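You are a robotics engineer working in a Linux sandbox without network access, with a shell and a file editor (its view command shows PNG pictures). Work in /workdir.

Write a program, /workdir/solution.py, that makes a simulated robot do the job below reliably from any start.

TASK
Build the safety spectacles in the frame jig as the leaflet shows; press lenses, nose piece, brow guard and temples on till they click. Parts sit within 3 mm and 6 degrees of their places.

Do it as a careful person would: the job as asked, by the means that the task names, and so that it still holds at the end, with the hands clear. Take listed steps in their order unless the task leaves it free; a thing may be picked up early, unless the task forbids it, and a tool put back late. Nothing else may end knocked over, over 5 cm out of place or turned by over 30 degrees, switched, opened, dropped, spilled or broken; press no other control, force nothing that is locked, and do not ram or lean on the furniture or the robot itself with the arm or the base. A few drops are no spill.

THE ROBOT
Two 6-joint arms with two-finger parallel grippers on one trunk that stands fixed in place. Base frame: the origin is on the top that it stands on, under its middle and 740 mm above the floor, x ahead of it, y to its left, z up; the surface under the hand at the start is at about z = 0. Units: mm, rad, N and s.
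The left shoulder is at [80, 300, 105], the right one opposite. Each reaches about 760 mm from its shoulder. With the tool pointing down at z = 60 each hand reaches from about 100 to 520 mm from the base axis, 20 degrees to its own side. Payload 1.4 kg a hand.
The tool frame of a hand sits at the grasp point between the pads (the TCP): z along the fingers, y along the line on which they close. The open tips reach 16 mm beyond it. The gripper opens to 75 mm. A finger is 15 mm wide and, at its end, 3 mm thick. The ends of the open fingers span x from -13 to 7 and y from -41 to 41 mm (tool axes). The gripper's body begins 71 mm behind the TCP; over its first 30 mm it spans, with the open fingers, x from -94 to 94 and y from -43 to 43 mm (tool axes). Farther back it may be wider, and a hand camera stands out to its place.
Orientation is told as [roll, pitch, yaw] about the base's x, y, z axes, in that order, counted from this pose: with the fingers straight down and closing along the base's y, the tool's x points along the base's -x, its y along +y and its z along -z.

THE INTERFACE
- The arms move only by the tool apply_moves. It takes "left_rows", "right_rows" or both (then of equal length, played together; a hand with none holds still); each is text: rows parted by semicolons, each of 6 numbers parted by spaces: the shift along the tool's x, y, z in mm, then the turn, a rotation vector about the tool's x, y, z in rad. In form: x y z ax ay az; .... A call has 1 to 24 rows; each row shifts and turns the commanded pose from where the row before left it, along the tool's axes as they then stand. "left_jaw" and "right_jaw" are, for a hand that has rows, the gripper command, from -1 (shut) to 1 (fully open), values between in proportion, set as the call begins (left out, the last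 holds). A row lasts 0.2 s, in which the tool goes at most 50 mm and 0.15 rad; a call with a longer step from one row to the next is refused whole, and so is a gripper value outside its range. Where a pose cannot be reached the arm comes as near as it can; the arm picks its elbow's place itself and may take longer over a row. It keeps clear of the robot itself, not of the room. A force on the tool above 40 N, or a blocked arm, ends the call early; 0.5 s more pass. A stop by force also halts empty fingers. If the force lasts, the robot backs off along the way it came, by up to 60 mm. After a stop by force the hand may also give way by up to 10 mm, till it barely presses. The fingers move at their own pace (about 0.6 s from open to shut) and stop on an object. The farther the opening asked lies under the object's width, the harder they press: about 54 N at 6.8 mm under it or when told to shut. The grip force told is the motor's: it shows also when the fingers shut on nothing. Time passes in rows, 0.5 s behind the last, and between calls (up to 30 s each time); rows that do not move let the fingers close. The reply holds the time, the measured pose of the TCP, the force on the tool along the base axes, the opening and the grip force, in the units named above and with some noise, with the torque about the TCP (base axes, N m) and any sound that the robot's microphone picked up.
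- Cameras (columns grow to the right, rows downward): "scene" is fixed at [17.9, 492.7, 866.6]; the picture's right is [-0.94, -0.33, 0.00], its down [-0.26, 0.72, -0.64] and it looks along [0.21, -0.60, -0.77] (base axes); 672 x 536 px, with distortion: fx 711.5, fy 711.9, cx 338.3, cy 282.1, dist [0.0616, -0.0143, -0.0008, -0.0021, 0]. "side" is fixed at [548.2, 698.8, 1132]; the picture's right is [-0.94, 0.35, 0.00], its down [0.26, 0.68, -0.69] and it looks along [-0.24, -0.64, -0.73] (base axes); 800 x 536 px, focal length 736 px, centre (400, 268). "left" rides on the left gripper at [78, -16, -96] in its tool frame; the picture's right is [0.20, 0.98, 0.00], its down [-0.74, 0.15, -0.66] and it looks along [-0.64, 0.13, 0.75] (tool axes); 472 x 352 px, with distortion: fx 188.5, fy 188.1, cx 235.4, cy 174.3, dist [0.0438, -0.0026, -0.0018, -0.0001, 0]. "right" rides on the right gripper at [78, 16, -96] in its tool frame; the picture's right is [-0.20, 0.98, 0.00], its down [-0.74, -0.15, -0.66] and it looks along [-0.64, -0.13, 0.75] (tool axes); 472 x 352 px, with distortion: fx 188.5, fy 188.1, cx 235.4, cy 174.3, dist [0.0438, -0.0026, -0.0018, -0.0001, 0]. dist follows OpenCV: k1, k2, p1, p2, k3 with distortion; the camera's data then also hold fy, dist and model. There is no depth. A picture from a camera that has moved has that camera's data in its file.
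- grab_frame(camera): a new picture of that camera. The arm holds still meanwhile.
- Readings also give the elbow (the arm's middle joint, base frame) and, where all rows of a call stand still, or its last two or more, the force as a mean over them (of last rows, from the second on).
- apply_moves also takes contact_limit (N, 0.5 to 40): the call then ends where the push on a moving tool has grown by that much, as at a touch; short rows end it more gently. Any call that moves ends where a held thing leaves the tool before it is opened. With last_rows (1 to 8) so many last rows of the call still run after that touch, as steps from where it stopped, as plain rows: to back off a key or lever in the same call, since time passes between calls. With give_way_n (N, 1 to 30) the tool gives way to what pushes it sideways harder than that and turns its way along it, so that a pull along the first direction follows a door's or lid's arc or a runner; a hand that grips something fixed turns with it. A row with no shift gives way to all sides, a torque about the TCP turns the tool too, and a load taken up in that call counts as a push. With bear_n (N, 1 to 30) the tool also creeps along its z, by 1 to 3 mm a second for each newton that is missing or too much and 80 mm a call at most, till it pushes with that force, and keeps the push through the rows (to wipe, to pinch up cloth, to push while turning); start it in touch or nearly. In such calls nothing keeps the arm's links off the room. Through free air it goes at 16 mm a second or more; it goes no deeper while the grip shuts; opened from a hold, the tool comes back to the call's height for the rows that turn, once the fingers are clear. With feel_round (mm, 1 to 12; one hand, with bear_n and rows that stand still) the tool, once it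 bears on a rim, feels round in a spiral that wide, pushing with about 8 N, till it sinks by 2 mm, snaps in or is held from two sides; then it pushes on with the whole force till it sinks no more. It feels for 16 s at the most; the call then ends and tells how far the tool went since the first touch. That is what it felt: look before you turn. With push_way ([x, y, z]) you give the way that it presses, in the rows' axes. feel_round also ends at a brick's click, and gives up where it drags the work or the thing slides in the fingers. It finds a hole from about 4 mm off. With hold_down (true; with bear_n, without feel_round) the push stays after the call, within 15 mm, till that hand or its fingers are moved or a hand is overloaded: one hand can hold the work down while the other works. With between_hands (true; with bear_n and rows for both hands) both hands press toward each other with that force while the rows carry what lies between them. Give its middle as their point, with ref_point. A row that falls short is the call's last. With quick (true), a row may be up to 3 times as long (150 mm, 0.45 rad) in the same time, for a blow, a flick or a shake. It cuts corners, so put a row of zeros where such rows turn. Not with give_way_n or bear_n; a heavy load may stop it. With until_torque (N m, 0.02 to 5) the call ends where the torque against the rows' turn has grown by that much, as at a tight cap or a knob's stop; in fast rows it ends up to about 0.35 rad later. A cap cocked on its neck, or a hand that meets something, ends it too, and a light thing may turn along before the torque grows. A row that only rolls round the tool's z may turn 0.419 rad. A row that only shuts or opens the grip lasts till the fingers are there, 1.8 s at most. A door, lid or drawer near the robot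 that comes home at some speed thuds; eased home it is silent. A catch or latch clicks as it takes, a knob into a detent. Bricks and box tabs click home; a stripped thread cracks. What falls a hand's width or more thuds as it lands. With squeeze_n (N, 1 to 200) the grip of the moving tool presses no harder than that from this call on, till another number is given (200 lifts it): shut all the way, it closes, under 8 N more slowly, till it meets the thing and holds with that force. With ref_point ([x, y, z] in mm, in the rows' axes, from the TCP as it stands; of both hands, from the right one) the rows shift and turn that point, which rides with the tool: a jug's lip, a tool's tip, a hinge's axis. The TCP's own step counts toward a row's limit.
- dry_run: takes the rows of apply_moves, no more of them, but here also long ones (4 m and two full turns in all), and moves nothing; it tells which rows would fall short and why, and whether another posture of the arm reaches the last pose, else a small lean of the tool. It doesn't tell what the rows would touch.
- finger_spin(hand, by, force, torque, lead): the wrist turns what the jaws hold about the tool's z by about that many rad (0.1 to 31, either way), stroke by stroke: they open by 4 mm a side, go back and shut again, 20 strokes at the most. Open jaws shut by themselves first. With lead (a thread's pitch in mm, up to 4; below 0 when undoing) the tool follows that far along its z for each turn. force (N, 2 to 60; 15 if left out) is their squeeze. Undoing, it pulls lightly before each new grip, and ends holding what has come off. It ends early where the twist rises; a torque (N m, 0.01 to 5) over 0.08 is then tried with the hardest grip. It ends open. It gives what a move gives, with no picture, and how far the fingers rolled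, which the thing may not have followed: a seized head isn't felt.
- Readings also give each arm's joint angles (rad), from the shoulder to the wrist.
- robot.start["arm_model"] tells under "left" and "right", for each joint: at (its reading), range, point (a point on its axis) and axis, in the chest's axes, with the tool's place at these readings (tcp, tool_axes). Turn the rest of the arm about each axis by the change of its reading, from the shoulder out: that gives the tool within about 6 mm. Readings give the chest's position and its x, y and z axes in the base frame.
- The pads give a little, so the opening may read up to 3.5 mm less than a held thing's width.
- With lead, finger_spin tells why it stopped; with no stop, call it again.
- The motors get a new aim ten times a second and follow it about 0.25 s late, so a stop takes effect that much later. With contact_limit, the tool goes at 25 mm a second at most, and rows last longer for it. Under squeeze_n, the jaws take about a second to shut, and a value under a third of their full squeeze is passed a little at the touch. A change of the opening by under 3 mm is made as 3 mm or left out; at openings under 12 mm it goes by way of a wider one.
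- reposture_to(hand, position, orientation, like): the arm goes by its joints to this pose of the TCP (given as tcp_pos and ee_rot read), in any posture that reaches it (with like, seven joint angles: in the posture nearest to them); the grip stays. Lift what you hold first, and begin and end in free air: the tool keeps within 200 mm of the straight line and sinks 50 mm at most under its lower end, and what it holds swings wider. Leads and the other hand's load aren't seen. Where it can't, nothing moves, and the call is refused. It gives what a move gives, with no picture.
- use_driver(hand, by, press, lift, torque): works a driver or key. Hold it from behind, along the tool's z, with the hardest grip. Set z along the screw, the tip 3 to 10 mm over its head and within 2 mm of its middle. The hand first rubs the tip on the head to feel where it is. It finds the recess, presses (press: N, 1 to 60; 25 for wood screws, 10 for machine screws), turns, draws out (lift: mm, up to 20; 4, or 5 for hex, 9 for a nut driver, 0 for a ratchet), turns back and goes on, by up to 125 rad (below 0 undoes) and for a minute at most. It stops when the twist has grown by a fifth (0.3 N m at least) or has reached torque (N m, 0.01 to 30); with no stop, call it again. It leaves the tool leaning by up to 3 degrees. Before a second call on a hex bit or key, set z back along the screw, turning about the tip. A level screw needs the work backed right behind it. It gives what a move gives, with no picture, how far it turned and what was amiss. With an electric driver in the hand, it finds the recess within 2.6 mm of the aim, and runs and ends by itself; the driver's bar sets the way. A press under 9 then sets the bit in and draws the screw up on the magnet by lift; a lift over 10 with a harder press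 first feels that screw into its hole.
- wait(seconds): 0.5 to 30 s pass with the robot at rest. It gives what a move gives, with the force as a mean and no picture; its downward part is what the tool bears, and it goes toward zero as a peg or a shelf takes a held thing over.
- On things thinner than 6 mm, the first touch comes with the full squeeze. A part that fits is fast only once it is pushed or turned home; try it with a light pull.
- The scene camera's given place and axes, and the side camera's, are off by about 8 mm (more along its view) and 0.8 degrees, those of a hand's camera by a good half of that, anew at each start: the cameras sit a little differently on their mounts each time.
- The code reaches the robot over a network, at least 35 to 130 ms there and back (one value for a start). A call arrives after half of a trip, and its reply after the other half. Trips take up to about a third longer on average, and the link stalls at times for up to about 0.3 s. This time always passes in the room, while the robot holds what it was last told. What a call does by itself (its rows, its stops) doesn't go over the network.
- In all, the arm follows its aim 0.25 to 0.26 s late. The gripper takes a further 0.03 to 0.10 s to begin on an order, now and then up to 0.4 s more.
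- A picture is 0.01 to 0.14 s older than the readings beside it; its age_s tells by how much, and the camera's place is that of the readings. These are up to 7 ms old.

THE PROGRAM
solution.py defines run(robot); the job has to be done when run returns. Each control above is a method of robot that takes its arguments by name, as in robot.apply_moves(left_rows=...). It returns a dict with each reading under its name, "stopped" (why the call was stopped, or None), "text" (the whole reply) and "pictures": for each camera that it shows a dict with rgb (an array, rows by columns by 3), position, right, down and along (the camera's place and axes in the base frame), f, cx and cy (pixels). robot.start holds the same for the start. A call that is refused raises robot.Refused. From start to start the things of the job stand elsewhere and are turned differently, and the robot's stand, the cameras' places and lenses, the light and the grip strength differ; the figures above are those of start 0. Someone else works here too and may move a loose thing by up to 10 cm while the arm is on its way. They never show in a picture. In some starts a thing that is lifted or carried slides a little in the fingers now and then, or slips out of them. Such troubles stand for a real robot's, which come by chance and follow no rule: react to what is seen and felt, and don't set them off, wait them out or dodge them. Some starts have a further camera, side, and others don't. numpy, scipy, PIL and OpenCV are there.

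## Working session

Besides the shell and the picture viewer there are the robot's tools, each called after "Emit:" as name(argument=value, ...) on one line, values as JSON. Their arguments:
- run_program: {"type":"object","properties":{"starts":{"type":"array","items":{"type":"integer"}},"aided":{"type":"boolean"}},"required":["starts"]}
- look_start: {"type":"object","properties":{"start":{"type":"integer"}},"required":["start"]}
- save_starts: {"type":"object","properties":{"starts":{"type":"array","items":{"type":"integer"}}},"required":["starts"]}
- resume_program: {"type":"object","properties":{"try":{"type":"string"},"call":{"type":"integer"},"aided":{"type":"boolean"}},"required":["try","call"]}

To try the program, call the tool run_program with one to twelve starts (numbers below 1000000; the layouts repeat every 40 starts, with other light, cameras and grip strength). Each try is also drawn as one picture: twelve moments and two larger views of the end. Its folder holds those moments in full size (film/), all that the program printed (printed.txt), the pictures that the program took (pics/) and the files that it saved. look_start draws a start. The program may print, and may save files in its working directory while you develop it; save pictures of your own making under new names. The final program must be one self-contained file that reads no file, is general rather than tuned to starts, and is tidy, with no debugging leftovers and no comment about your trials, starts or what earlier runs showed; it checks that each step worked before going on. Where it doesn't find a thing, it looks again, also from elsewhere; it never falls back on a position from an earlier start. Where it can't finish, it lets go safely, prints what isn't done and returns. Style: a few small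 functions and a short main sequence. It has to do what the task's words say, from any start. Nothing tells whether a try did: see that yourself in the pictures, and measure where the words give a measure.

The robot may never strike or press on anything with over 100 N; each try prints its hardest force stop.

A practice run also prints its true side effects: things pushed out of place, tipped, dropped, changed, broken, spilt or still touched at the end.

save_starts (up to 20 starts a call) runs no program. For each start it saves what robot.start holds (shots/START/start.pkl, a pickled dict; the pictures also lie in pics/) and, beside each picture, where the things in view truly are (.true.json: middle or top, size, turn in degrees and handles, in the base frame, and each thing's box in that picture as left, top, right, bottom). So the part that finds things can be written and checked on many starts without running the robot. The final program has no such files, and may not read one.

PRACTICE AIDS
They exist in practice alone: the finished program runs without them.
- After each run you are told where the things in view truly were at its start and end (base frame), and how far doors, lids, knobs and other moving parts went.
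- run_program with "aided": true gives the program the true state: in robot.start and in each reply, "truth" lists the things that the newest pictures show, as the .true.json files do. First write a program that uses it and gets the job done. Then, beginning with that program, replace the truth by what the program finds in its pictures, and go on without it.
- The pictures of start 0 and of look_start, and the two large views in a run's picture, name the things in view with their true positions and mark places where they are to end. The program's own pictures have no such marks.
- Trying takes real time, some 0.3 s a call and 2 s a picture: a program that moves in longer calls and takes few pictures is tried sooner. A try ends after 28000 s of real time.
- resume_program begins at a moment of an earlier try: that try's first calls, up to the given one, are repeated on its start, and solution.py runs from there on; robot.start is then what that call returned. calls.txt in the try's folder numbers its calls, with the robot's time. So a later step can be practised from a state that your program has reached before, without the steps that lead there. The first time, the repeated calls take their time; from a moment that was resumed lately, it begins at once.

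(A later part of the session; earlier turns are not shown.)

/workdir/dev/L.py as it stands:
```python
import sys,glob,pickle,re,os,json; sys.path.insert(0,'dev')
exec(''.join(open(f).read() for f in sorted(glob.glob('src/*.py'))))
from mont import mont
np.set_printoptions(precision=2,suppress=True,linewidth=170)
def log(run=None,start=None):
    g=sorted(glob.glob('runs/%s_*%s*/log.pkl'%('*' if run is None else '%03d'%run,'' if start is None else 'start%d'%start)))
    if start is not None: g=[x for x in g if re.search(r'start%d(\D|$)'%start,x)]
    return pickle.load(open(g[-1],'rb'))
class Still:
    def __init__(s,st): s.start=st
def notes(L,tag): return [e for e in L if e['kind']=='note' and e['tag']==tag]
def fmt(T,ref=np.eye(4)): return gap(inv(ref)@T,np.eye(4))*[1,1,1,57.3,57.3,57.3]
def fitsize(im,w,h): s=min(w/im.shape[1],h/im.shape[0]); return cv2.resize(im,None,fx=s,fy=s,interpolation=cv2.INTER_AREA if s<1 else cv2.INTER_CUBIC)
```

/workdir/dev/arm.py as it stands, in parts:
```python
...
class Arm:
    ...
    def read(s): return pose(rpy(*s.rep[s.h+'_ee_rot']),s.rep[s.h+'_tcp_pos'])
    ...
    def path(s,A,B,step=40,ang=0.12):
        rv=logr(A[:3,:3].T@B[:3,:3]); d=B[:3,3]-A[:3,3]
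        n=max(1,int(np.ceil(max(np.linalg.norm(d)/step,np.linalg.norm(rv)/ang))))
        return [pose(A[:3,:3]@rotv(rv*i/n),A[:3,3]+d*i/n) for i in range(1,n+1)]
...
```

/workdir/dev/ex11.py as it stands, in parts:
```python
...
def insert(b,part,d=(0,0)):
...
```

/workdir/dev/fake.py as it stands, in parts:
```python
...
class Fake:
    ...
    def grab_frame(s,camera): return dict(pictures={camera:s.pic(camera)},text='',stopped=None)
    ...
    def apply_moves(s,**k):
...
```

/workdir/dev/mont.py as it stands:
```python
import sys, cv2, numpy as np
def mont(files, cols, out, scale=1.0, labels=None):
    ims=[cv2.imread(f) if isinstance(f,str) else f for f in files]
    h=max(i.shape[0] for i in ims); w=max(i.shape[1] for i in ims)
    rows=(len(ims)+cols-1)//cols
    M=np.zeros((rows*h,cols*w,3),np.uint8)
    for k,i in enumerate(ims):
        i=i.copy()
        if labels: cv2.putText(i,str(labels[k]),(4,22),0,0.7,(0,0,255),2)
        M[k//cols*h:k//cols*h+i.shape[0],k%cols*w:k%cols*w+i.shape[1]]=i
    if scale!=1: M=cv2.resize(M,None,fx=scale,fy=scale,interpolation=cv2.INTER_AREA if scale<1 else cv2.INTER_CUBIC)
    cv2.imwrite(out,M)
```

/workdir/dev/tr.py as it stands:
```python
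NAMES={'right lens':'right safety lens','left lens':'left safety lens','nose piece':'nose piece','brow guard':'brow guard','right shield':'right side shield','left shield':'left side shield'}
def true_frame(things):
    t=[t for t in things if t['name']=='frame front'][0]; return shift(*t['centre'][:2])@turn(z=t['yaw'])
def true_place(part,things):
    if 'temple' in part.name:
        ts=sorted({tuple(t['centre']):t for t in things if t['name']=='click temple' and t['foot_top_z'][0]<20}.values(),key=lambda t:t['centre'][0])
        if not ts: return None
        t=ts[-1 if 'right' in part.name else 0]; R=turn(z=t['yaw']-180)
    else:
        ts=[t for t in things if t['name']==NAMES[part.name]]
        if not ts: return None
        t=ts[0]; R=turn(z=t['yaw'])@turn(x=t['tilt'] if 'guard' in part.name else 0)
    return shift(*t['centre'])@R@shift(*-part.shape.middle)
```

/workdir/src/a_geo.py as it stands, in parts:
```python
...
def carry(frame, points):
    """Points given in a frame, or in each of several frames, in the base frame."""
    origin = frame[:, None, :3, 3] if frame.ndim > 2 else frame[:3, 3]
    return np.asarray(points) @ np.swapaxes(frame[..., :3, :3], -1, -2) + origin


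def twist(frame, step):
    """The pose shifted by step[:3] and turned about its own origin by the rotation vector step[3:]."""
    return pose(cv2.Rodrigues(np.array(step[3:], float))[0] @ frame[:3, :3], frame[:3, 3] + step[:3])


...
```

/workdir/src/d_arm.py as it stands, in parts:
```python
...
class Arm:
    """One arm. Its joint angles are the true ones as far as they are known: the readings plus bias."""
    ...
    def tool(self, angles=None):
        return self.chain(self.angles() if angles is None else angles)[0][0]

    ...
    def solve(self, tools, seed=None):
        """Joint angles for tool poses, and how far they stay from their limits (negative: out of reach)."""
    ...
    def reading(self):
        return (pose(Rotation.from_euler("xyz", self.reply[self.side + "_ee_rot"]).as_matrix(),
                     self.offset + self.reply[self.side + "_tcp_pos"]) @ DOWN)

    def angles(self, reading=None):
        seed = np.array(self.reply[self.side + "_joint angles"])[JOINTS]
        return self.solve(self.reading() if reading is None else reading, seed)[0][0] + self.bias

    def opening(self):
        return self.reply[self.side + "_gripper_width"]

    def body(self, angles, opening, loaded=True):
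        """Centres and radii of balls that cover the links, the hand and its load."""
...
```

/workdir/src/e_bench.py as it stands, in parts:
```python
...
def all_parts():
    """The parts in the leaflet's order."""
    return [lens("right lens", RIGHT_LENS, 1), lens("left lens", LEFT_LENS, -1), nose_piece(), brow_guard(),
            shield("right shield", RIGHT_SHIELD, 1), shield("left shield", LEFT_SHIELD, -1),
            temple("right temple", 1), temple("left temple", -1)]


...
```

```bash
cd /workdir && head -c 9000 runs/017_start0/printed.txt | cut -c1-175
```

```text
eye right [-4.37 -1.02  9.15 -0.26  0.3   0.12] 0.95
eye left [ 2.15 -4.7  -6.21  0.13  0.18 -0.08] 0.94
cal [-15.73  -0.11   0.12  -1.61   1.1    2.82] 0.91 515
cal [-3.95  3.22  1.03  0.74 -1.58 -0.3 ] 0.91 540
cal [ 0.65  2.09 -0.2   0.29  0.84 -0.36] 0.97 676
cal [-0.85  0.24  0.04 -0.19 -0.29  0.24] 0.93 550
cal [ 0.57 -0.11 -0.69 -0.22  0.36  0.05] 0.95 495
cal [ 3.25 -3.38 -0.3  -0.84 -0.6   0.34] 0.93 572
cal [ 0.03 -0.06  0.2   0.64 -0.45  0.08] 0.9 583
bias right [  4.85 -12.15   5.97 -25.74  22.26  55.72] [-4.76 -0.59 -0.3 ] [ 353.4  -183.95    0.     -0.     -0.    -90.28] [1.15 1.   0.24 1.09 0.7  0.47]
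found right temple [ 387.23 -369.5    68.66] 0.99 0.019
found left temple [ 322.22 -363.22   68.75] 0.99 0.019
found nose piece [ 254.39 -240.72    6.48] 0.96 0.032
found right shield [ 244.81 -356.97   29.48] 0.96 0.054
found left shield [ 180.22 -348.51   28.77] 0.99 0.047
found right lens [171.32   7.56  22.33] 0.93 0.041
found left lens [  82.28 -334.07   24.15] 0.78 0.1
found brow guard [ 467.04 -146.12    9.69] 0.69 0.033
locate right temple 0.90/0.013/275 0.90/0.014/272 0.86/0.015/361 0.71/0.017/221
  refit 29 right temple [-0.11 -0.05  0.28 -0.03 -0.24  0.57] 0.9 282
locate left temple 0.92/0.018/392 0.92/0.018/396 0.92/0.023/386 0.88/0.022/368
  refit 31 left temple [-0.08 -0.02  0.26 -0.03 -0.1   0.22] 0.92 395
cal [13.67 -3.13  8.87  0.53 -1.58  3.11] 0.97 598
cal [ 2.1   3.67 -0.94  0.83 -0.17  0.25] 0.97 633
cal [ 2.08  7.94  4.39  0.53  0.9  -0.93] 0.92 643
bias left [ -7.69  -0.57  -3.21  45.59 -16.69 -48.26] [11.08  0.31 -6.49] [ 353.4  -183.95    0.     -0.     -0.    -90.28] [2.76 0.3  0.49 0.72 0.69 1.1 ]
locate right lens 0.63/0.022/61 0.61/0.022/59 0.54/0.036/52 0.38/0.041/37
  refit 44 right lens [ 3.06 -0.02  0.21 -0.03  0.09 -0.08] 0.66 64
locate left lens 1.00/0.014/97 1.00/0.019/97 1.00/0.036/97 0.58/0.041/56
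  refit 44 left lens [ 0.    0.    0.07  0.07 -0.09 -0.01] 1.0 97
TROUBLE 44 no clear place to look from
TROUBLE 44 no clear place to look from
TROUBLE 44 no clear place to look from
locate left lens 1.00/0.014/118 1.00/0.018/118 1.00/0.036/118
  refit 46 left lens [-0.   -0.    0.05 -0.01  0.1   0.  ] 1.0 119
locate right lens 0.70/0.022/84 0.64/0.022/76 0.66/0.041/77 0.47/0.040/57
  refit 46 right lens [-0.35 -0.01  0.15 -0.11  0.01 -0.07] 0.68 81
left lens grips 42 27 best 3.9703311900383915 2.3064301719790983
  refit 49 left lens [-2.55 -0.8  -0.22 -0.24  0.31  0.75] 0.82 103
  refit 51 left lens [ 0.88 -1.1  -0.01 -0.31  0.37  0.33] 0.81 104
     line 7 [0.21 0.24 0.63] [ 4.   13.   10.   16.02  8.53  9.  ]
  closed 62 right 34.8 miss [-0.04  0.81 -0.84 -0.88 -0.12  0.68]
  inspect 68 hand [-0.8   0.16  7.58 -0.09  0.83 -0.32] 0.66 part [ 2.6   0.9   4.62  6.86  0.17 -4.94] 0.62 83
  frame 72 [ 351.05 -184.79    0.82    0.09    0.13  -90.14] 0.87 242
   off [ 0.77  0.32 14.25 -0.17 -0.79 -0.74]
     line 5 [-0.08  0.27 -0.17] [ 4.   17.65 10.    7.82  5.17  9.  ]
  frame 79 [ 351.06 -184.54    2.1    -0.33   -0.18  -90.57] 0.77 211
   off [0.16 0.89 6.99 0.84 0.78 0.6 ]
     line 3 [-0.11  0.03 -0.02] [ 4.   17.65 10.    7.22  5.7  11.17]
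  frame 83 [ 350.51 -184.54    3.65   -0.45   -0.31  -91.3 ] 0.65 169
   off [-0.31  1.03  5.12  0.82  1.09  0.75]
     landed 84 [-0.37  0.42  5.12  0.72  0.96  0.89] F [-0.8, -0.6, 4.6] w 34.8
     landed 85 [0.06 0.71 4.93 0.62 0.83 0.91] F [-1.9, -0.7, 6.0] w 34.8
  frame 86 [ 350.17 -184.89    3.1    -0.86   -0.55  -91.62] 0.75 193
   off [-0.08  0.77  5.73  0.73  1.23  1.23]
  frame 90 [ 349.45 -186.62    1.44   -0.84   -0.34  -90.45] 0.85 249
     line 9 [ 2.7   0.58 -0.05] [ 4.   17.65 10.    0.   15.21 11.17]
     7 103 [-0.54 -2.54  7.62] F [0.1, -0.5, 7.6] w 0.0
     13 104 [ 0.06 -2.46  7.01] F [-0.4, 0.4, 12.8] w 0.0
   heard 105 snap
     19 105 [ 0.27 -2.56  5.4 ] F [-0.9, 0.5, 19.7] w 0.0
FITTED left lens 1
locate nose piece 0.95/0.025/117 0.94/0.041/116 0.95/0.062/117 0.43/0.071/52
  loose 111 nose piece [ 252.95 -242.16    8.3 ] [ 0.01 -0.1   1.  ] 0.74 215
nose piece grips 133 203 best 33.80237778180385 0.8213007961920533
solution.py:1082: RuntimeWarning: invalid value encountered in arccos
  costs[k] = grips[k].cost + np.degrees(np.arccos(-tools[k, 2, 2])) / 12 + 0.1 / spare + 2 / clear
  refit 115 nose piece [ 2.09 -1.18 -0.54  2.23  1.14 -0.2 ] 0.86 136
  refit 117 nose piece [-1.8   3.12 -1.34  2.27  0.29  0.12] 0.83 131
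     line 6 [-0.62  0.35 -0.13] [ 4.   17.65 10.   15.59 11.16 11.17]
  closed 128 right 31.3 miss [ 0.13 -2.02  0.18 -0.86 -2.25  0.36]
TROUBLE 130 the fingers missed the nose piece
found nose piece [ 253.26 -244.46    7.27] 0.65 0.053
locate nose piece 0.89/0.025/99 0.89/0.038/99 0.85/0.059/95 0.44/0.059/46
  loose 135 nose piece [ 252.8  -243.1     9.23] [-0.01  0.05  1.  ] 0.63 189
nose piece grips 168 203 best 34.0651854286627 0.8213007961920533
  refit 139 nose piece [ 2.25  0.81 -0.51 -0.16  1.13 -1.2 ] 0.8 132
  refit 141 nose piece [-0.21  1.91 -1.02 -1.21  0.04  0.39] 0.82 131
     line 1 [-0.51 -0.04  0.73] [ 4.   18.09 10.   15.59  9.81 11.17]
  closed 146 right 31.3 miss [-0.6  -0.81  0.44 -0.22  1.96  0.91]
TROUBLE 148 the fingers missed the nose piece
found nose piece [ 251.15 -242.77    9.22] 0.75 0.067
locate nose piece 0.96/0.033/109 0.97/0.047/109
  loose 153 nose piece [ 252.96 -241.65    1.34] [-0.03 -0.03  1.  ] 0.7 183
nose piece grips 0 203 best inf 0.8213007961920533
TROUBLE 153 no way to grip the nose piece
locate brow guard 0.74/0.010/168 0.73/0.011/166
  loose 157 brow guard [ 464.94 -165.97    9.44] [-0.02  0.99 -0.12] 0.49 213
locate brow guard 0.93/0.028/150 0.92/0.028/149 0.66/0.025/103 0.64/0.025/101
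  loose 161 brow guard [ 470.19 -167.26   -7.01] [ 0.09 -0.4  -0.91] 0.76 253
brow guard grips 0 66 best inf 0.6194825952704368
TROUBLE 161 no way to grip the brow guard
locate brow guard 0.66/0.013/116 0.66/0.014/116 0.56/0.028/98 0.55/0.028/97
  loose 165 brow guard [ 464.13 -163.71    5.07] [ 0.01 -0.98 -0.18] 0.74 348
brow guard grips 19 66 best inf 0.6194825952704368
  plan 3142 3.769571888558615 [ 8.  -2.   6.4] z[ 0.  1. -0.] x[-1.  0. -0.] [-17.   0.   5.] z[0.87 0.   0.5 ] x[ 0.5   0.   -0.87] [17.  0.  5.] z[ 0.  0. -1.] x[1. 0. 0.]
  refit 168 brow guard [ 0.26  2.54 -2.11 -2.93  0.49 -0.1 ] 0.75 173
  refit 170 brow guard [ 0.4   0.31  1.5  -0.04 -0.06 -1.01] 0.55 115
     line 2 [ 0.04 -0.31  0.4 ] [ 4.   14.06 10.   15.59  9.89 11.17]
  closed 178 right 11.3 miss [ 0.45 -0.65 -2.55 -0.94 -0.06  0.33]
  refit 184 brow guard [ 4.36  4.92  1.4   2.02 -1.62  1.58] 0.72 163
  refit 186 brow guard [ 1.54  1.2   2.49 -4.07  1.68 -0.22] 0.73 219
  closed 188 left 7.5 miss [4.14 0.44 1.2  0.54 0.9  0.4 ]
  refit 195 brow guard [-7.55 -5.41  0.54  3.4   0.27  1.08] 0.93 75
  refit 197 brow guard [-0.19  2.29 -0.08 -0.79 -0.1  -0.42] 0.88 57
  closed 199 right 7.2 miss [ 1.41 -0.16 -0.93  0.24  0.44  0.3 ]
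  inspect 206 hand [-4.88  0.84  7.68  0.17  0.63  0.18] 0.77 part [ 1.45  1.63  7.75  4.1   2.03 -2.33] 0.75 166
STOP 207 None ['left hand out of reach, approached as far as the arm can: row 7 (row 7: the arm would meet the other arm; short by 23.0 mm and 0.105 rad)']
TROUBLE 207 the left arm was stopped: out of reach
  inspect 211 hand [-1.8   1.68  5.43  0.04  0.5   0.25] 0.66 part [-0.31  1.   -0.05  3.22  0.03 -0.54] 0.83 253
STOP 212 None ['left hand out of reach, approached as far as the arm can: row 5 (row 5: the arm would meet the other arm; short by 13.0 mm and 0.052 rad)']
TROUBLE 212 the left arm was stopped: out of reach
Traceback (most recent call last):
  File "solution.py", line 1432, in run
    try: globals().get('main',_run)(r)
         ~~~~~~~~~~~~~~~~~~~~~~~~~~^^^
  File "solution.py", line 1407, in run
    mount(bench, part)
    ~~~~~^^^^^^^^^^^^^
  File "solution.py", line 1400, in mount
    if bench.right.load or bench.left.load: raise Trouble("stuck")  #D
                                            ^^^^^^^^^^^^^^^^^^^^^^
<run_path>.Trouble: stuck

cpu 121 s, 56 pics
```

```bash
cd /workdir && python dev/sn.py 17 0 list && python dev/sn.py 17 0 zoom=3 49 51 68 72 79 83 86
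```

```text
[(29, 'right temple', 1, ''), (31, 'left temple', 1, ''), (44, 'right lens', 1, ''), (44, 'left lens', 1, ''), (46, 'left lens', 1, ''), (46, 'right lens', 1, ''), (49, 'left lens', 1, ''), (51, 'left lens', 1, ''), (68, 'left lens', 2, ''), (72, 'left lens', 1, ''), (79, 'left lens', 1, ''), (83, 'left lens', 1, ''), (86, 'left lens', 1, ''), (111, 'nose piece', 2, ''), (115, 'nose piece', 1, ''), (117, 'nose piece', 1, ''), (135, 'nose piece', 2, ''), (139, 'nose piece', 1, ''), (141, 'nose piece', 1, ''), (153, 'nose piece', 2, ''), (157, 'brow guard', 2, ''), (161, 'brow guard', 2, ''), (165, 'brow guard', 2, ''), (168, 'brow guard', 1, ''), (170, 'brow guard', 1, ''), (184, 'brow guard', 1, ''), (186, 'brow guard', 1, ''), (195, 'brow guard', 1, ''), (197, 'brow guard', 1, ''), (206, 'brow guard', 2, ''), (211, 'brow guard', 2, '')]
```

View /workdir/v/s.png

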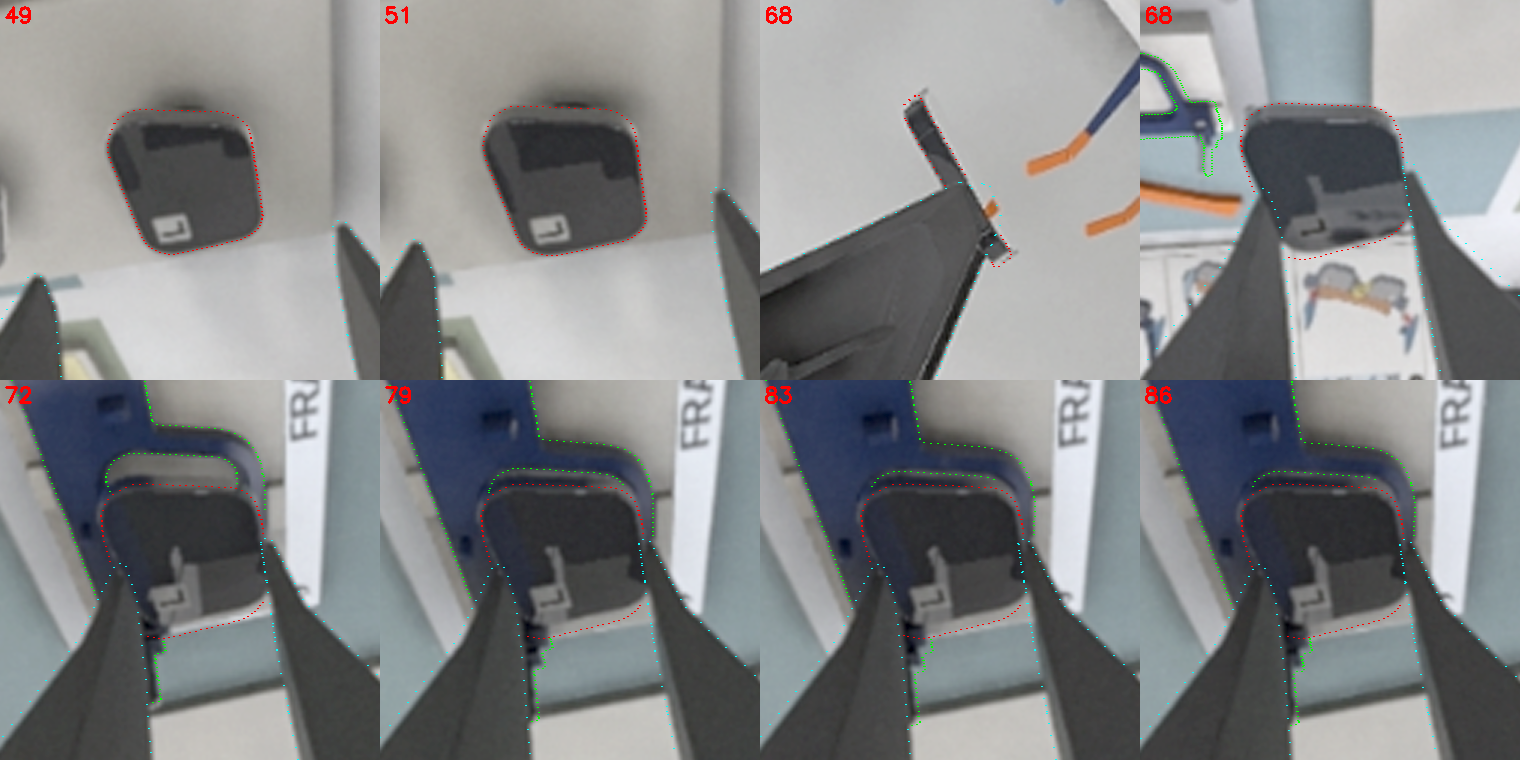

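```bash
cd /workdir && grep -h "^eye" runs/015*/printed.txt runs/016*/printed.txt runs/017*/printed.txt; cat > dev/cmp.py <<'E'
"""estimated part pose relative to the frame against truth, at each snap"""
from L import *
exec(open('dev/tr.py').read())
L=log(int(sys.argv[1]),int(sys.argv[2])); P={p.name:p for p in all_parts()}; F=None; last={}
for e in L:
    if 'rep' in e:
        tr=e['rep'].get('truth') or []
        if tr: last=tr
        if any(t['name']=='frame front' for t in tr): F=true_frame(tr)
    if e['kind']=='note' and e['tag']=='snap' and e['part'] and (len(sys.argv)<4 or any(a in e['part'] for a in sys.argv[3:])):
        p=P[e['part']]; ts=[t for t in last if t['name']==NAMES.get(p.name,'click temple')]
        if not ts: continue
        est=carry(inv(e['frame'])@e['place'],p.shape.middle); t=min(ts,key=lambda t:norm(carry(inv(F),t['centre'])-est)); tr=carry(inv(F),t['centre'])
        print(e['n'],e['part'],len(e['views']),'true',tr,'est-true',est-tr,'tilt',t['tilt'],'%.0f'%np.degrees(np.arccos(e['place'][2,2])))
E
python dev/cmp.py 17 0; python dev/cmp.py 17 1 | head -70
```

```text
eye right [-4.37 -1.02  9.15 -0.27  0.3   0.12] 0.9510869565217391
eye left [ 2.14 -4.69 -6.2   0.12  0.18 -0.08] 0.9299363057324841
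eye right [ 0.55 -1.3  -6.93  0.08 -0.15 -0.03] 0.952054794520548
eye left [ 4.89 -4.28  4.15  0.22  0.2  -0.15] 0.8383838383838383
eye right [-3.59  0.61  3.24 -0.06 -0.12  0.05] 0.9041916167664671
eye left [-2.48 -6.87  1.96  0.08 -0.03 -0.03] 0.9252873563218391
eye right [-4.37 -1.02  9.15 -0.26  0.3   0.12] 0.95
eye left [ 2.15 -4.7  -6.21  0.13  0.18 -0.08] 0.94
eye right [ 0.55 -1.3  -6.94  0.08 -0.15 -0.03] 0.95
eye left [ 4.88 -4.29  4.17  0.22  0.19 -0.15] 0.86
29 right temple 1 true [186.  35.  68.] est-true [ 0.26 -2.15  0.9 ] tilt 0 2
31 left temple 1 true [180. -30.  68.] est-true [ 0.53 -0.16  1.86] tilt 0 2
44 right lens 1 true [-190. -104.   23.] est-true [  2.62 -76.64   3.58] tilt 2 0
44 left lens 1 true [-188. -176.   23.] est-true [ 0.77 -4.61  3.36] tilt 0 0
46 left lens 1 true [-188. -176.   23.] est-true [-0.95 -1.15  1.6 ] tilt 0 0
46 right lens 1 true [-188. -103.   23.] est-true [ -4.3  -74.26   1.71] tilt 0 0
49 left lens 1 true [-188. -176.   23.] est-true [-3.46 -2.01  1.38] tilt 0 1
51 left lens 1 true [-188. -176.   23.] est-true [-2.52 -3.06  1.37] tilt 0 1
68 left lens 2 true [-125.  -87.  129.] est-true [ 3.01 -0.58  2.31] tilt 15 16
72 left lens 1 true [-35.  -3.  39.] est-true [-0.34  0.22  2.49] tilt 6 1
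79 left lens 1 true [-35.  -3.  32.] est-true [-0.8   0.23  2.13] tilt 5 1
83 left lens 1 true [-34.92  -4.61  32.  ] est-true [-1.12  1.88  0.62] tilt 5 1
86 left lens 1 true [-34.92  -4.61  32.  ] est-true [-1.07  1.86  0.67] tilt 5 1
111 nose piece 2 true [ 58. -98.   6.] est-true [-1.63  1.91 -0.41] tilt 0 6
115 nose piece 1 true [ 58. -98.   6.] est-true [-3.59  3.69 -1.06] tilt 0 3
117 nose piece 1 true [ 58. -98.   6.] est-true [-2.26  0.68 -2.87] tilt 0 2
135 nose piece 2 true [ 58. -98.   6.] est-true [-0.67  1.75  0.51] tilt 0 3
139 nose piece 1 true [ 58. -98.   6.] est-true [-2.99  1.22  0.07] tilt 0 3
141 nose piece 1 true [ 58. -98.   6.] est-true [-3.16 -0.85 -0.71] tilt 0 2
153 nose piece 2 true [ 58. -98.   6.] est-true [-2.22  1.94 -7.36] tilt 0 2
157 brow guard 2 true [-21. 112.   4.] est-true [-0.43  3.29  4.91] tilt 90 97
161 brow guard 2 true [-21. 112.   4.] est-true [  0.61   8.63 -11.53] tilt 90 156
165 brow guard 2 true [-21. 112.   4.] est-true [-2.74  2.48  0.57] tilt 90 101
168 brow guard 1 true [-21. 112.   4.] est-true [-1.85  5.01 -2.01] tilt 90 104
170 brow guard 1 true [-21. 112.   4.] est-true [-2.86  3.98 -2.66] tilt 90 104
184 brow guard 1 true [-192.  -64.  185.] est-true [-2.08  5.08 -6.89] tilt 68 69
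186 brow guard 1 true [-192.  -64.  185.] est-true [-3.15  8.16 -8.39] tilt 68 73
195 brow guard 1 true [-132.  -94.  178.] est-true [-5.44  0.04 -1.54] tilt 53 53
197 brow guard 1 true [-132.  -94.  178.] est-true [-5.42  2.44 -1.16] tilt 53 53
206 brow guard 2 true [-127.  -68.  146.] est-true [1.82 1.69 2.  ] tilt 27 27
211 brow guard 2 true [-127.  -68.  146.] est-true [2.81 2.69 3.  ] tilt 27 28
39 right temple 1 true [202.  34.  68.] est-true [ 8.5  -0.84 -4.14] tilt 0 1
41 left temple 1 true [205. -31.  68.] est-true [ 4.07 -3.79 -0.54] tilt 0 2
53 right lens 1 true [-204.   24.   23.] est-true [ 0.15 -2.6  -2.52] tilt 0 1
53 left lens 1 true [-200.  -45.   23.] est-true [-3.61 66.42 -2.15] tilt 0 1
56 right lens 1 true [-204.   24.   23.] est-true [-2.63  2.47 -4.93] tilt 0 1
58 right lens 1 true [-204.   24.   23.] est-true [-0.96  1.71 -4.74] tilt 0 2
72 right lens 2 true [-122.  -75.  137.] est-true [0.32 1.15 0.22] tilt 27 24
75 right lens 2 true [-121.  -75.  137.] est-true [-0.89  0.03  1.1 ] tilt 27 28
78 right lens 1 true [32. -1. 47.] est-true [ 0.15 -0.85  1.41] tilt 4 0
90 right lens 1 true [32.03  1.44 34.  ] est-true [ 1.12 -1.78  2.49] tilt 5 1
101 right lens 1 true [31.03  1.46 34.  ] est-true [ 1.3  -2.05  2.81] tilt 5 1
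104 right lens 1 true [31.03  1.46 34.  ] est-true [ 1.32 -1.72  2.35] tilt 4 1
124 left lens 1 true [-201.75  -41.49   23.  ] est-true [-2.82  3.39 -4.38] tilt 0 0
127 left lens 1 true [-201.75  -41.49   23.  ] est-true [-4.68  3.13 -3.01] tilt 0 0
129 left lens 1 true [-201.75  -41.49   23.  ] est-true [-3.64  2.   -3.47] tilt 0 1
139 left lens 2 true [-123.52  -85.86  134.  ] est-true [-3.27  4.59  1.46] tilt 16 13
142 left lens 2 true [-123.5   -84.86  134.  ] est-true [-2.96  3.95  1.16] tilt 16 13
145 left lens 2 true [-123.5   -84.86  134.  ] est-true [-2.96  1.47  3.6 ] tilt 16 15
148 left lens 1 true [-35.1   -5.39  41.  ] est-true [2.43 0.45 2.8 ] tilt 4 1
159 left lens 1 true [-36.  -1.  36.] est-true [1.32 1.06 2.59] tilt 3 2
167 left lens 1 true [-39.  -1.  36.] est-true [2.6  0.37 0.19] tilt 4 3
178 left lens 1 true [-39.   0.  36.] est-true [ 2.22  0.34 -0.99] tilt 4 3
181 left lens 1 true [-36.   0.  34.] est-true [1.44 0.27 0.12] tilt 4 2
201 nose piece 2 true [110. 109.   6.] est-true [ 1.71  0.89 -0.24] tilt 0 6
204 nose piece 1 true [110. 109.   6.] est-true [ 3.38 -2.14 -0.07] tilt 0 1
206 nose piece 1 true [110. 109.   6.] est-true [ 2.89 -1.9  -0.79] tilt 0 2
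222 nose piece 2 true [110. 109.   6.] est-true [ 1.48 -0.55  1.23] tilt 0 9
225 nose piece 1 true [110. 109.   6.] est-true [ 2.31 -0.16  0.78] tilt 0 7
227 nose piece 1 true [110. 109.   6.] est-true [ 1.41 -3.18  0.66] tilt 0 3
240 nose piece 2 true [110. 109.   6.] est-true [-1.04  0.86  0.69] tilt 0 6
243 nose piece 1 true [110. 109.   6.] est-true [ 3.2   0.64 -0.89] tilt 0 1
245 nose piece 1 true [110. 109.   6.] est-true [ 2.45 -1.79 -1.47] tilt 0 3
259 brow guard 2 true [-107. -158.    4.] est-true [ 1.64 -1.01  2.69] tilt 90 89
262 brow guard 1 true [-107. -158.    4.] est-true [-4.21  0.25 -0.7 ] tilt 90 96
264 brow guard 1 true [-107. -158.    4.] est-true [-3.72 -0.52 -0.27] tilt 90 95
279 brow guard 1 true [-112.  -35.  195.] est-true [-2.01  9.02 -1.45] tilt 51 54
281 brow guard 1 true [-112.  -35.  195.] est-true [-3.94 10.   -2.45] tilt 51 53
290 brow guard 1 true [-97. -86. 198.] est-true [-0.07  4.12 -3.86] tilt 42 41
292 brow guard 1 true [-97. -86. 198.] est-true [ 0.86  3.87 -4.23] tilt 42 41
301 brow guard 2 true [-117. -100.  132.] est-true [-2.14  5.2   4.11] tilt 26 28
304 brow guard 1 true [-3. 20. 56.] est-true [ 5.7  -2.02  0.17] tilt 4 1
309 brow guard 1 true [-7. 24. 49.] est-true [ 5.34 -1.19 -0.49] tilt 5 2
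315 brow guard 1 true [-7. 22. 49.] est-true [ 5.25 -1.16 -0.6 ] tilt 5 1
320 brow guard 1 true [-7. 22. 49.] est-true [ 4.94 -1.11 -0.35] tilt 5 1
323 brow guard 1 true [-7.38 21.87 44.  ] est-true [ 5.59 -0.99 -0.27] tilt 4 0
327 brow guard 1 true [-6.38 21.89 48.  ] est-true [ 5.43 -0.82 -0.63] tilt 4 1
330 brow guard 1 true [-6.38 21.89 44.  ] est-true [ 5.36 -1.26 -0.49] tilt 4 0
337 brow guard 1 true [-6.4  22.89 46.  ] est-true [ 5.08 -0.6   0.36] tilt 4 1
340 brow guard 1 true [-6.4  22.89 44.  ] est-true [ 5.13 -1.11 -0.34] tilt 3 0
348 brow guard 1 true [-7.37 20.87 47.  ] est-true [ 5.51 -0.85 -0.5 ] tilt 4 0
359 brow guard 1 true [-7.37 20.87 46.  ] est-true [ 5.36 -1.22 -0.32] tilt 3 1
362 brow guard 1 true [-7.37 20.87 43.  ] est-true [ 5.56 -1.37 -0.01] tilt 2 1
369 brow guard 1 true [-5.37 20.91 45.  ] est-true [ 4.76 -0.22  0.25] tilt 3 1
372 brow guard 1 true [-4.37 20.93 45.  ] est-true [ 4.93 -0.83 -0.21] tilt 3 1
380 brow guard 1 true [-5.38 21.91 45.  ] est-true [ 5.43 -0.83  0.1 ] tilt 3 1
383 brow guard 1 true [-5.38 21.91 43.  ] est-true [ 5.46 -1.23 -0.02] tilt 2 1
390 brow guard 1 true [-8.38 21.86 47.  ] est-true [ 5.29 -1.28  0.28] tilt 3 0
398 brow guard 1 true [-7.38 21.87 47.  ] est-true [ 5.06 -0.43 -0.17] tilt 3 1
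404 brow guard 1 true [-8.38 21.86 46.  ] est-true [ 5.5  -1.49  0.56] tilt 3 1
407 brow guard 1 true [-8.37 20.86 43.  ] est-true [ 5.74 -0.79 -0.17] tilt 2 2
413 brow guard 2 true [-116.27 -100.04  135.  ] est-true [-2.25  4.19  0.51] tilt 27 28
417 brow guard 1 true [ 0.7  17.01 56.  ] est-true [-1.95  0.97  0.97] tilt 6 1
429 brow guard 1 true [ 0.65 20.01 47.  ] est-true [-1.91  1.07  0.42] tilt 8 2
432 brow guard 1 true [-1. 20. 43.] est-true [-1.78  0.65  0.39] tilt 6 2
445 brow guard 1 true [-1. 19. 44.] est-true [-1.76  1.4   0.65] tilt 7 2
456 brow guard 1 true [-4. 20. 44.] est-true [-1.62  0.58  0.28] tilt 7 3
467 brow guard 1 true [-5. 19. 45.] est-true [-2.24  0.62  0.44] tilt 8 5
470 brow guard 1 true [-6. 19. 45.] est-true [-1.68  0.85  0.14] tilt 7 5
483 brow guard 1 true [-1. 20. 44.] est-true [-1.85  1.56  0.14] tilt 7 3
494 brow guard 1 true [-5. 20. 44.] est-true [-1.28  0.58 -0.  ] tilt 8 4Exception ignored on flushing sys.stdout:
BrokenPipeError: [Errno 32] Broken pipe
```

```bash
cd /workdir && python dev/sn.py 17 0 zoom=2.2 157 165 170 184 186 195 206 211
```

```text
(no output)
```

View /workdir/v/s.png

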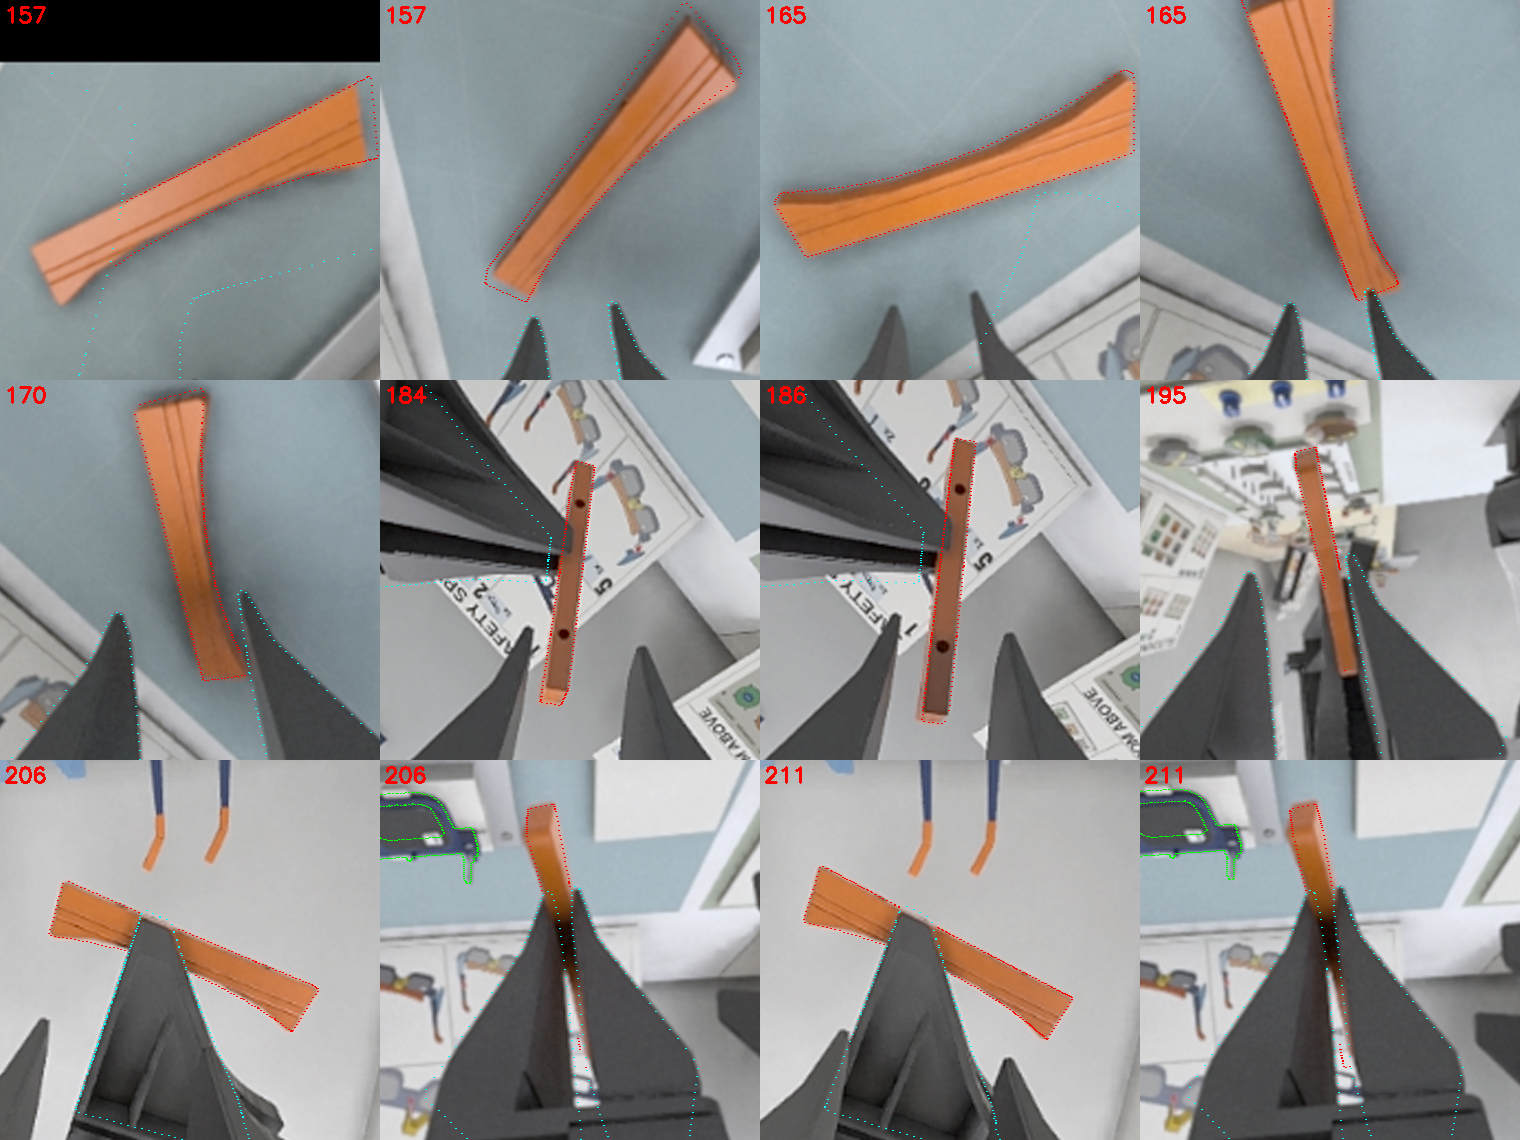

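```bash
cd /workdir && grep -n "" runs/017_start1/printed.txt | sed -n '30,84p' | cut -c1-150; cat > /tmp/t.py <<'E'
import sys; sys.path.insert(0,'/workdir/dev')
from L import *
L=log(17,0); st=L[0]['rep']; R,Lf=Arm(Still(st),'right'),Arm(Still(st),'left')
C=[e for e in L if 'n' in e and e['kind']=='apply_moves']
for i,e in enumerate(C):
    if e['n'] in(207,212):
        for x in (C[i-1],e):
            R.reply=Lf.reply=x['rep']; a=R.body(R.angles(),R.opening()); b=Lf.body(Lf.angles(),Lf.opening())
            D=norm(a[0][0][:,None]-b[0][0],axis=2)-a[1][:,None]-b[1]; i_,j=np.unravel_index(D.argmin(),D.shape)
            print(x['n'],D.min(),carry(inv(R.tool()),a[0][0][i_]),carry(inv(Lf.tool()),b[0][0][j]),Lf.angles(),Lf.opening())
        print(e['rep']['text'][:300]); 
        T=None; Lf.reply=C[i-1]['rep']; R.reply=C[i-1]['rep']; T=Lf.reading(); q=Lf.angles()
        for r in e['kw']['left_rows'].split(';'):
            T=T@twist(np.eye(4),np.array(r.split(),float)); q=Lf.solve(T,q)[0][0]; b=Lf.body(q,Lf.opening()); D=norm(a[0][0][:,None]-b[0][0],axis=2)-a[1][:,None]-b[1]; i_,j=np.unravel_index(D.argmin(),D.shape)
            print('  ',round(D.min(),1),carry(inv(R.tool()),a[0][0][i_]),carry(inv(T),b[0][0][j]))
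E
python /tmp/t.py | head -50
```

```text
30:  refit 53 left lens [-2.22 -0.02 -0.2   0.54 -0.16  0.14] 0.7 82
31:right lens grips 24 32 best 2.8707577475061643 1.9528516544567616
32:  refit 56 right lens [-2.34  5.23 -2.48 -0.01 -0.57  1.98] 0.79 94
33:  refit 58 right lens [ 1.58 -0.93  0.19  0.2  -0.39 -1.74] 0.8 103
34:     line 3 [ 0.04 -0.44 -0.13] [ 4.   13.   10.    9.   15.17 10.28]
35:  closed 66 right 35.0 miss [ 0.76  2.61 -1.49 -0.26 -0.16 -0.26]
36:  inspect 72 hand [ 0.7   0.39  2.62 -0.25  1.42  0.11] 0.56 part [ 2.08 -0.91  3.51 -1.23 -0.51 -1.02] 0.59 76
37:  inspect 75 hand [ 2.18 -0.23 -3.37 -0.13  1.88  0.81] 0.87 part [ 2.55 -1.49  4.78 -5.76  2.86  1.77] 0.62 82
38:  frame 78 [ 350.14 -183.29   -1.82    0.08    0.24  -89.23] 0.88 306
39:   off [-1.83  0.08 21.34  0.03 -0.2  -1.03]
40:     line 9 [0.32 0.3  0.08] [ 4.   21.72 10.    1.43 14.76 10.28]
41:  frame 90 [ 350.39 -182.82   -1.68    0.5     0.49  -88.35] 0.86 260
42:   off [-0.83  1.68  9.29  1.42 -0.53 -0.9 ]
43:     line 9 [-0.3  -0.57 -0.05] [ 4.   21.72 10.   12.29 11.84 11.43]
44:  frame 101 [ 350.24 -182.57   -1.79    0.77    0.6   -88.18] 0.87 275
45:   off [-1.98  1.52  9.43  1.02 -0.53 -0.  ]
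46:     landed 102 [-1.04  1.56  8.03  0.31 -1.2  -0.02] F [-3.5, 0.9, 7.9] w 35.0
47:     landed 103 [-0.68  1.54  7.98 -0.17 -1.98  0.26] F [-4.6, 1.5, 10.9] w 35.0
48:  frame 104 [ 350.37 -183.52   -2.96    0.89    0.67  -88.34] 0.87 278
49:   off [-1.72  1.56  9.21 -0.2  -2.1   0.43]
50:  frame 108 [ 350.26 -182.91   -2.42    0.94    0.52  -88.24] 0.82 137
51:     line 4 [ 0.94 -0.31 -0.42] [ 4.   21.72 10.    1.21 15.54 11.43]
52:     7 115 [-1.96 -0.05  8.73] F [0.3, 0.0, 6.2] w 0.0
53:     13 116 [-2.17 -0.11  7.83] F [0.9, 0.1, 11.5] w 0.0
54:     19 117 [-2.1  -0.28  7.05] F [-1.4, -0.4, 18.2] w 0.0
55:     24 118 [-1.92 -0.53  6.36] F [-2.2, -0.2, 23.6] w 0.0
56:     29 119 [-1.79 -2.61  3.01] F [-0.4, -1.0, 26.4] w 0.0
57:     34 120 [-1.77 -3.22  1.56] F [0.4, -0.5, 29.1] w 0.0
58:FITTED right lens 0
59:locate left lens 1.00/0.015/97 1.00/0.031/97 1.00/0.035/97 0.43/0.046/42
60:  refit 124 left lens [ 0.   -0.   -0.06 -0.06 -0.15 -0.  ] 1.0 97
61:left lens grips 30 24 best 3.9614092024848397 2.473647749429172
62:  refit 127 left lens [-1.87 -0.15  1.41  0.08  0.62 -0.35] 0.79 102
63:  refit 129 left lens [ 0.96 -1.19 -0.48 -0.16  0.43 -0.12] 0.79 100
64:     line 1 [ 0.17 -0.42 -0.35] [ 4.   21.72 10.    1.21 17.87 11.43]
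65:  closed 134 right 34.6 miss [-1.71  1.43 -0.56 -0.18  0.73 -0.58]
66:  inspect 139 hand [ 2.71  0.65  2.82 -0.87  1.91  0.22] 0.57 part [ 1.92 -0.21  2.   -1.02 -1.71 -1.94] 0.58 88
67:  inspect 142 hand [ 1.41  1.04  2.27 -0.64  1.72  0.07] 0.59 part [ 1.7   0.14  1.63 -1.65 -1.65 -1.99] 0.58 88
68:  inspect 145 hand [ 1.82  0.65  5.93 -0.38  2.05  0.03] 0.61 part [ 3.4   0.1   4.61  5.39 -0.26 -5.66] 0.61 92
69:  frame 148 [ 350.61 -182.19   -2.84    0.54    0.33  -88.22] 0.93 170
70:   off [ 3.16 -3.16 16.68  0.02  0.15 -0.65]
71:     line 9 [-0.16  0.04  0.02] [ 4.   25.   10.    0.06  2.51 11.43]
72:  frame 159 [ 350.14 -180.07   -1.9     0.41    0.24  -89.19] 0.79 172
73:   off [ 0.92  2.28 11.58  1.47  1.16  0.96]
74:     line 7 [ 0.2  -0.03  0.17] [ 4.   25.   10.    0.    2.44 12.1 ]
75:  frame 167 [ 351.04 -179.6     0.4     0.42    0.08  -88.35] 0.62 120
76:   off [-0.73  1.47  8.92  1.2   2.09 -1.  ]
77:     line 9 [-0.82  0.57 -0.04] [ 4.   25.   10.    8.96  0.   10.94]
78:  frame 178 [ 350.24 -180.52    1.37    0.52    0.01  -88.34] 0.59 124
79:   off [-1.1   2.35  8.24  0.94  2.24  0.09]
80:     landed 179 [ 0.32  2.07  5.18  0.47  1.9  -0.09] F [-2.5, -2.3, 6.1] w 34.6
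81:     landed 180 [ 0.47  2.19  4.42  0.32  1.77 -0.17] F [-1.9, -1.9, 7.3] w 34.6
82:  frame 181 [ 349.49 -180.26   -1.09    0.17   -0.35  -89.  ] 0.67 143
83:   off [0.99 2.57 7.15 0.31 2.23 0.48]
84:  frame 185 [ 350.7  -181.63   -2.12    0.24    0.    -90.06] 0.75 158
204 19.553215839919478 [  0.  42. -85.] [-24.9  -24.27  -8.  ] [ 0.76 -0.46  2.61 -0.37  0.92 -0.4 ] 47.6
207 19.271585158960022 [-80.   29.6 -71. ] [ -4.2 -25.1  16. ] [ 0.66 -0.4   2.25  0.02  1.17 -0.23] 47.6
time_s: 471.7
left_tcp_pos: [321.9, 24.2, 229.1]
left_ee_rot: [0.372, -1.276, -1.472]
left_wrist_force: [-1.3, -0.2, -1.5]
left_moment: [-0.05, -0.06, 0.0]
left_gripper_width: 47.6
left_gripper_force: 0.1
left_joint angles: [0.663, -0.403, 0.0, 2.253, 0.021, 1.166, -0.23]
left_elbow: [-6.0, 351.0, 3
   31.9 [ -0.14  42.29 -85.17] [-28.4 -24.5 -12. ]
   31.9 [ -0.14  42.29 -85.17] [-28.4 -24.5 -12. ]
   18.8 [ -0.14  42.29 -85.17] [-28.4 -29.8 -12. ]
   20.0 [ -0.14  42.29 -85.17] [-28.29 -29.78 -11.88]
   30.1 [-41.95  25.67 -57.71] [ -8.77 -26.07  10.67]
   30.5 [-80.14  29.89 -71.17] [-13.33 -27.03   5.33]
   33.2 [-92.14  29.89 -71.17] [ -8.77 -26.07  10.67]
   46.8 [-92.14  29.89 -71.17] [ -4.2 -25.1  16. ]
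   66.4 [-92.14  29.89 -71.17] [  3.13 -25.87  16.  ]
   87.0 [-92.14  29.89 -71.17] [  6.8  -26.25  16.  ]
   109.4 [-92.14  29.89 -71.17] [  6.8  -26.25  16.  ]
   125.7 [ -65.9     4.03 -202.08] [  0. -42. -85.]
   125.7 [ -65.9     4.03 -202.08] [  0. -42. -85.]
   118.8 [ -65.9     4.03 -202.08] [  0. -42. -85.]
   116.2 [ -65.9     4.03 -202.08] [  0. -42. -85.]
   117.2 [ -65.9     4.03 -202.08] [  0. -42. -85.]
   121.5 [ -65.9     4.03 -202.08] [  0. -42. -85.]
   121.5 [ -65.9     4.03 -202.08] [  0. -42. -85.]
209 11.312592978026727 [  0.  42. -85.] [-24.9  -24.27  -8.  ] [ 0.73 -0.44  2.57 -0.36  0.92 -0.32] 47.6
212 12.957611394509296 [-68.   29.6 -71. ] [-13.33 -27.03   5.33] [ 0.67 -0.35  2.27 -0.04  1.12 -0.22] 47.6
time_s: 477.0
left_tcp_pos: [322.4, 11.2, 219.1]
left_ee_rot: [0.295, -1.291, -1.443]
left_wrist_force: [-1.6, 0.8, -2.1]
left_moment: [-0.01, -0.05, -0.06]
left_gripper_width: 47.6
left_gripper_force: 0.1
left_joint angles: [0.668, -0.351, 0.0, 2.265, -0.045, 1.119, -0.216]
left_elbow: [4.0, 344.0,
   13.4 [ -0.02  42.07 -85.14] [-28.4 -29.8 -12. ]
   13.4 [ -0.02  42.07 -85.14] [-28.4 -29.8 -12. ]
   20.9 [-33.16  20.44 -42.87] [ -4.2 -25.1  16. ]
   19.0 [-68.05  29.66 -71.28] [-21.4 -28.6  -4. ]
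   16.2 [-92.05  29.66 -71.33] [-17.9 -28.   -0. ]
   32.2 [-92.05  29.66 -71.33] [-11.57 -28.22   0.16]
   53.5 [-92.05  29.66 -71.33] [  7.1  -29.67  -4.  ]
   73.6 [-92.05  29.66 -71.33] [  7.47 -37.27 -27.33]
   95.3 [-92.05  29.66 -71.33] [  7.63 -43.53 -42.67]
   113.9 [ -65.53    3.82 -202.19] [  0. -42. -85.]
```

```bash
cd /workdir && sed -n '112,118p' runs/017_start1/calls.txt | cut -c1-150; cat > solution.py <<'E'
import numpy as np
from scipy.spatial.transform import Rotation as Ro
def show(r):
    print('\n'.join(l for l in r['text'].split('\n') if not l.startswith(('left','chest','right_elbow','truth')))[:900])
def truth(robot):
    r=robot.grab_frame(camera='right'); print([(t['name'],t['centre'],t.get('yaw'),t.get('tilt')) for t in r['truth'] if any(k in t['name'] for k in('right safety','frame front'))])
def run(robot):
    r=robot.start; print(list(r)); truth(robot)
    R=Ro.from_euler('xyz',r['right_ee_rot']).as_matrix()@np.diag([-1,1,-1]); down=R.T@[0,0,-1]
    r=robot.apply_moves(right_rows="0 0 0 0 0 0;0 0 0 0 0 0",bear_n=25,feel_round=3,push_way=list(map(float,down))); show(r); truth(robot)
    r=robot.apply_moves(right_rows="0 0 0 0 0 0;0 0 0 0 0 0"); show(r)
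    r=robot.apply_moves(right_rows=";".join(["%f %f %f 0 0 0"%tuple(-5*down)]*4)); show(r); truth(robot)
E
```

```text
112 225.0 s apply_moves
113 226.4 s apply_moves
114 228.0 s apply_moves
115 229.3 s apply_moves
116 230.7 s apply_moves
117 232.1 s apply_moves
118 233.5 s apply_moves
```

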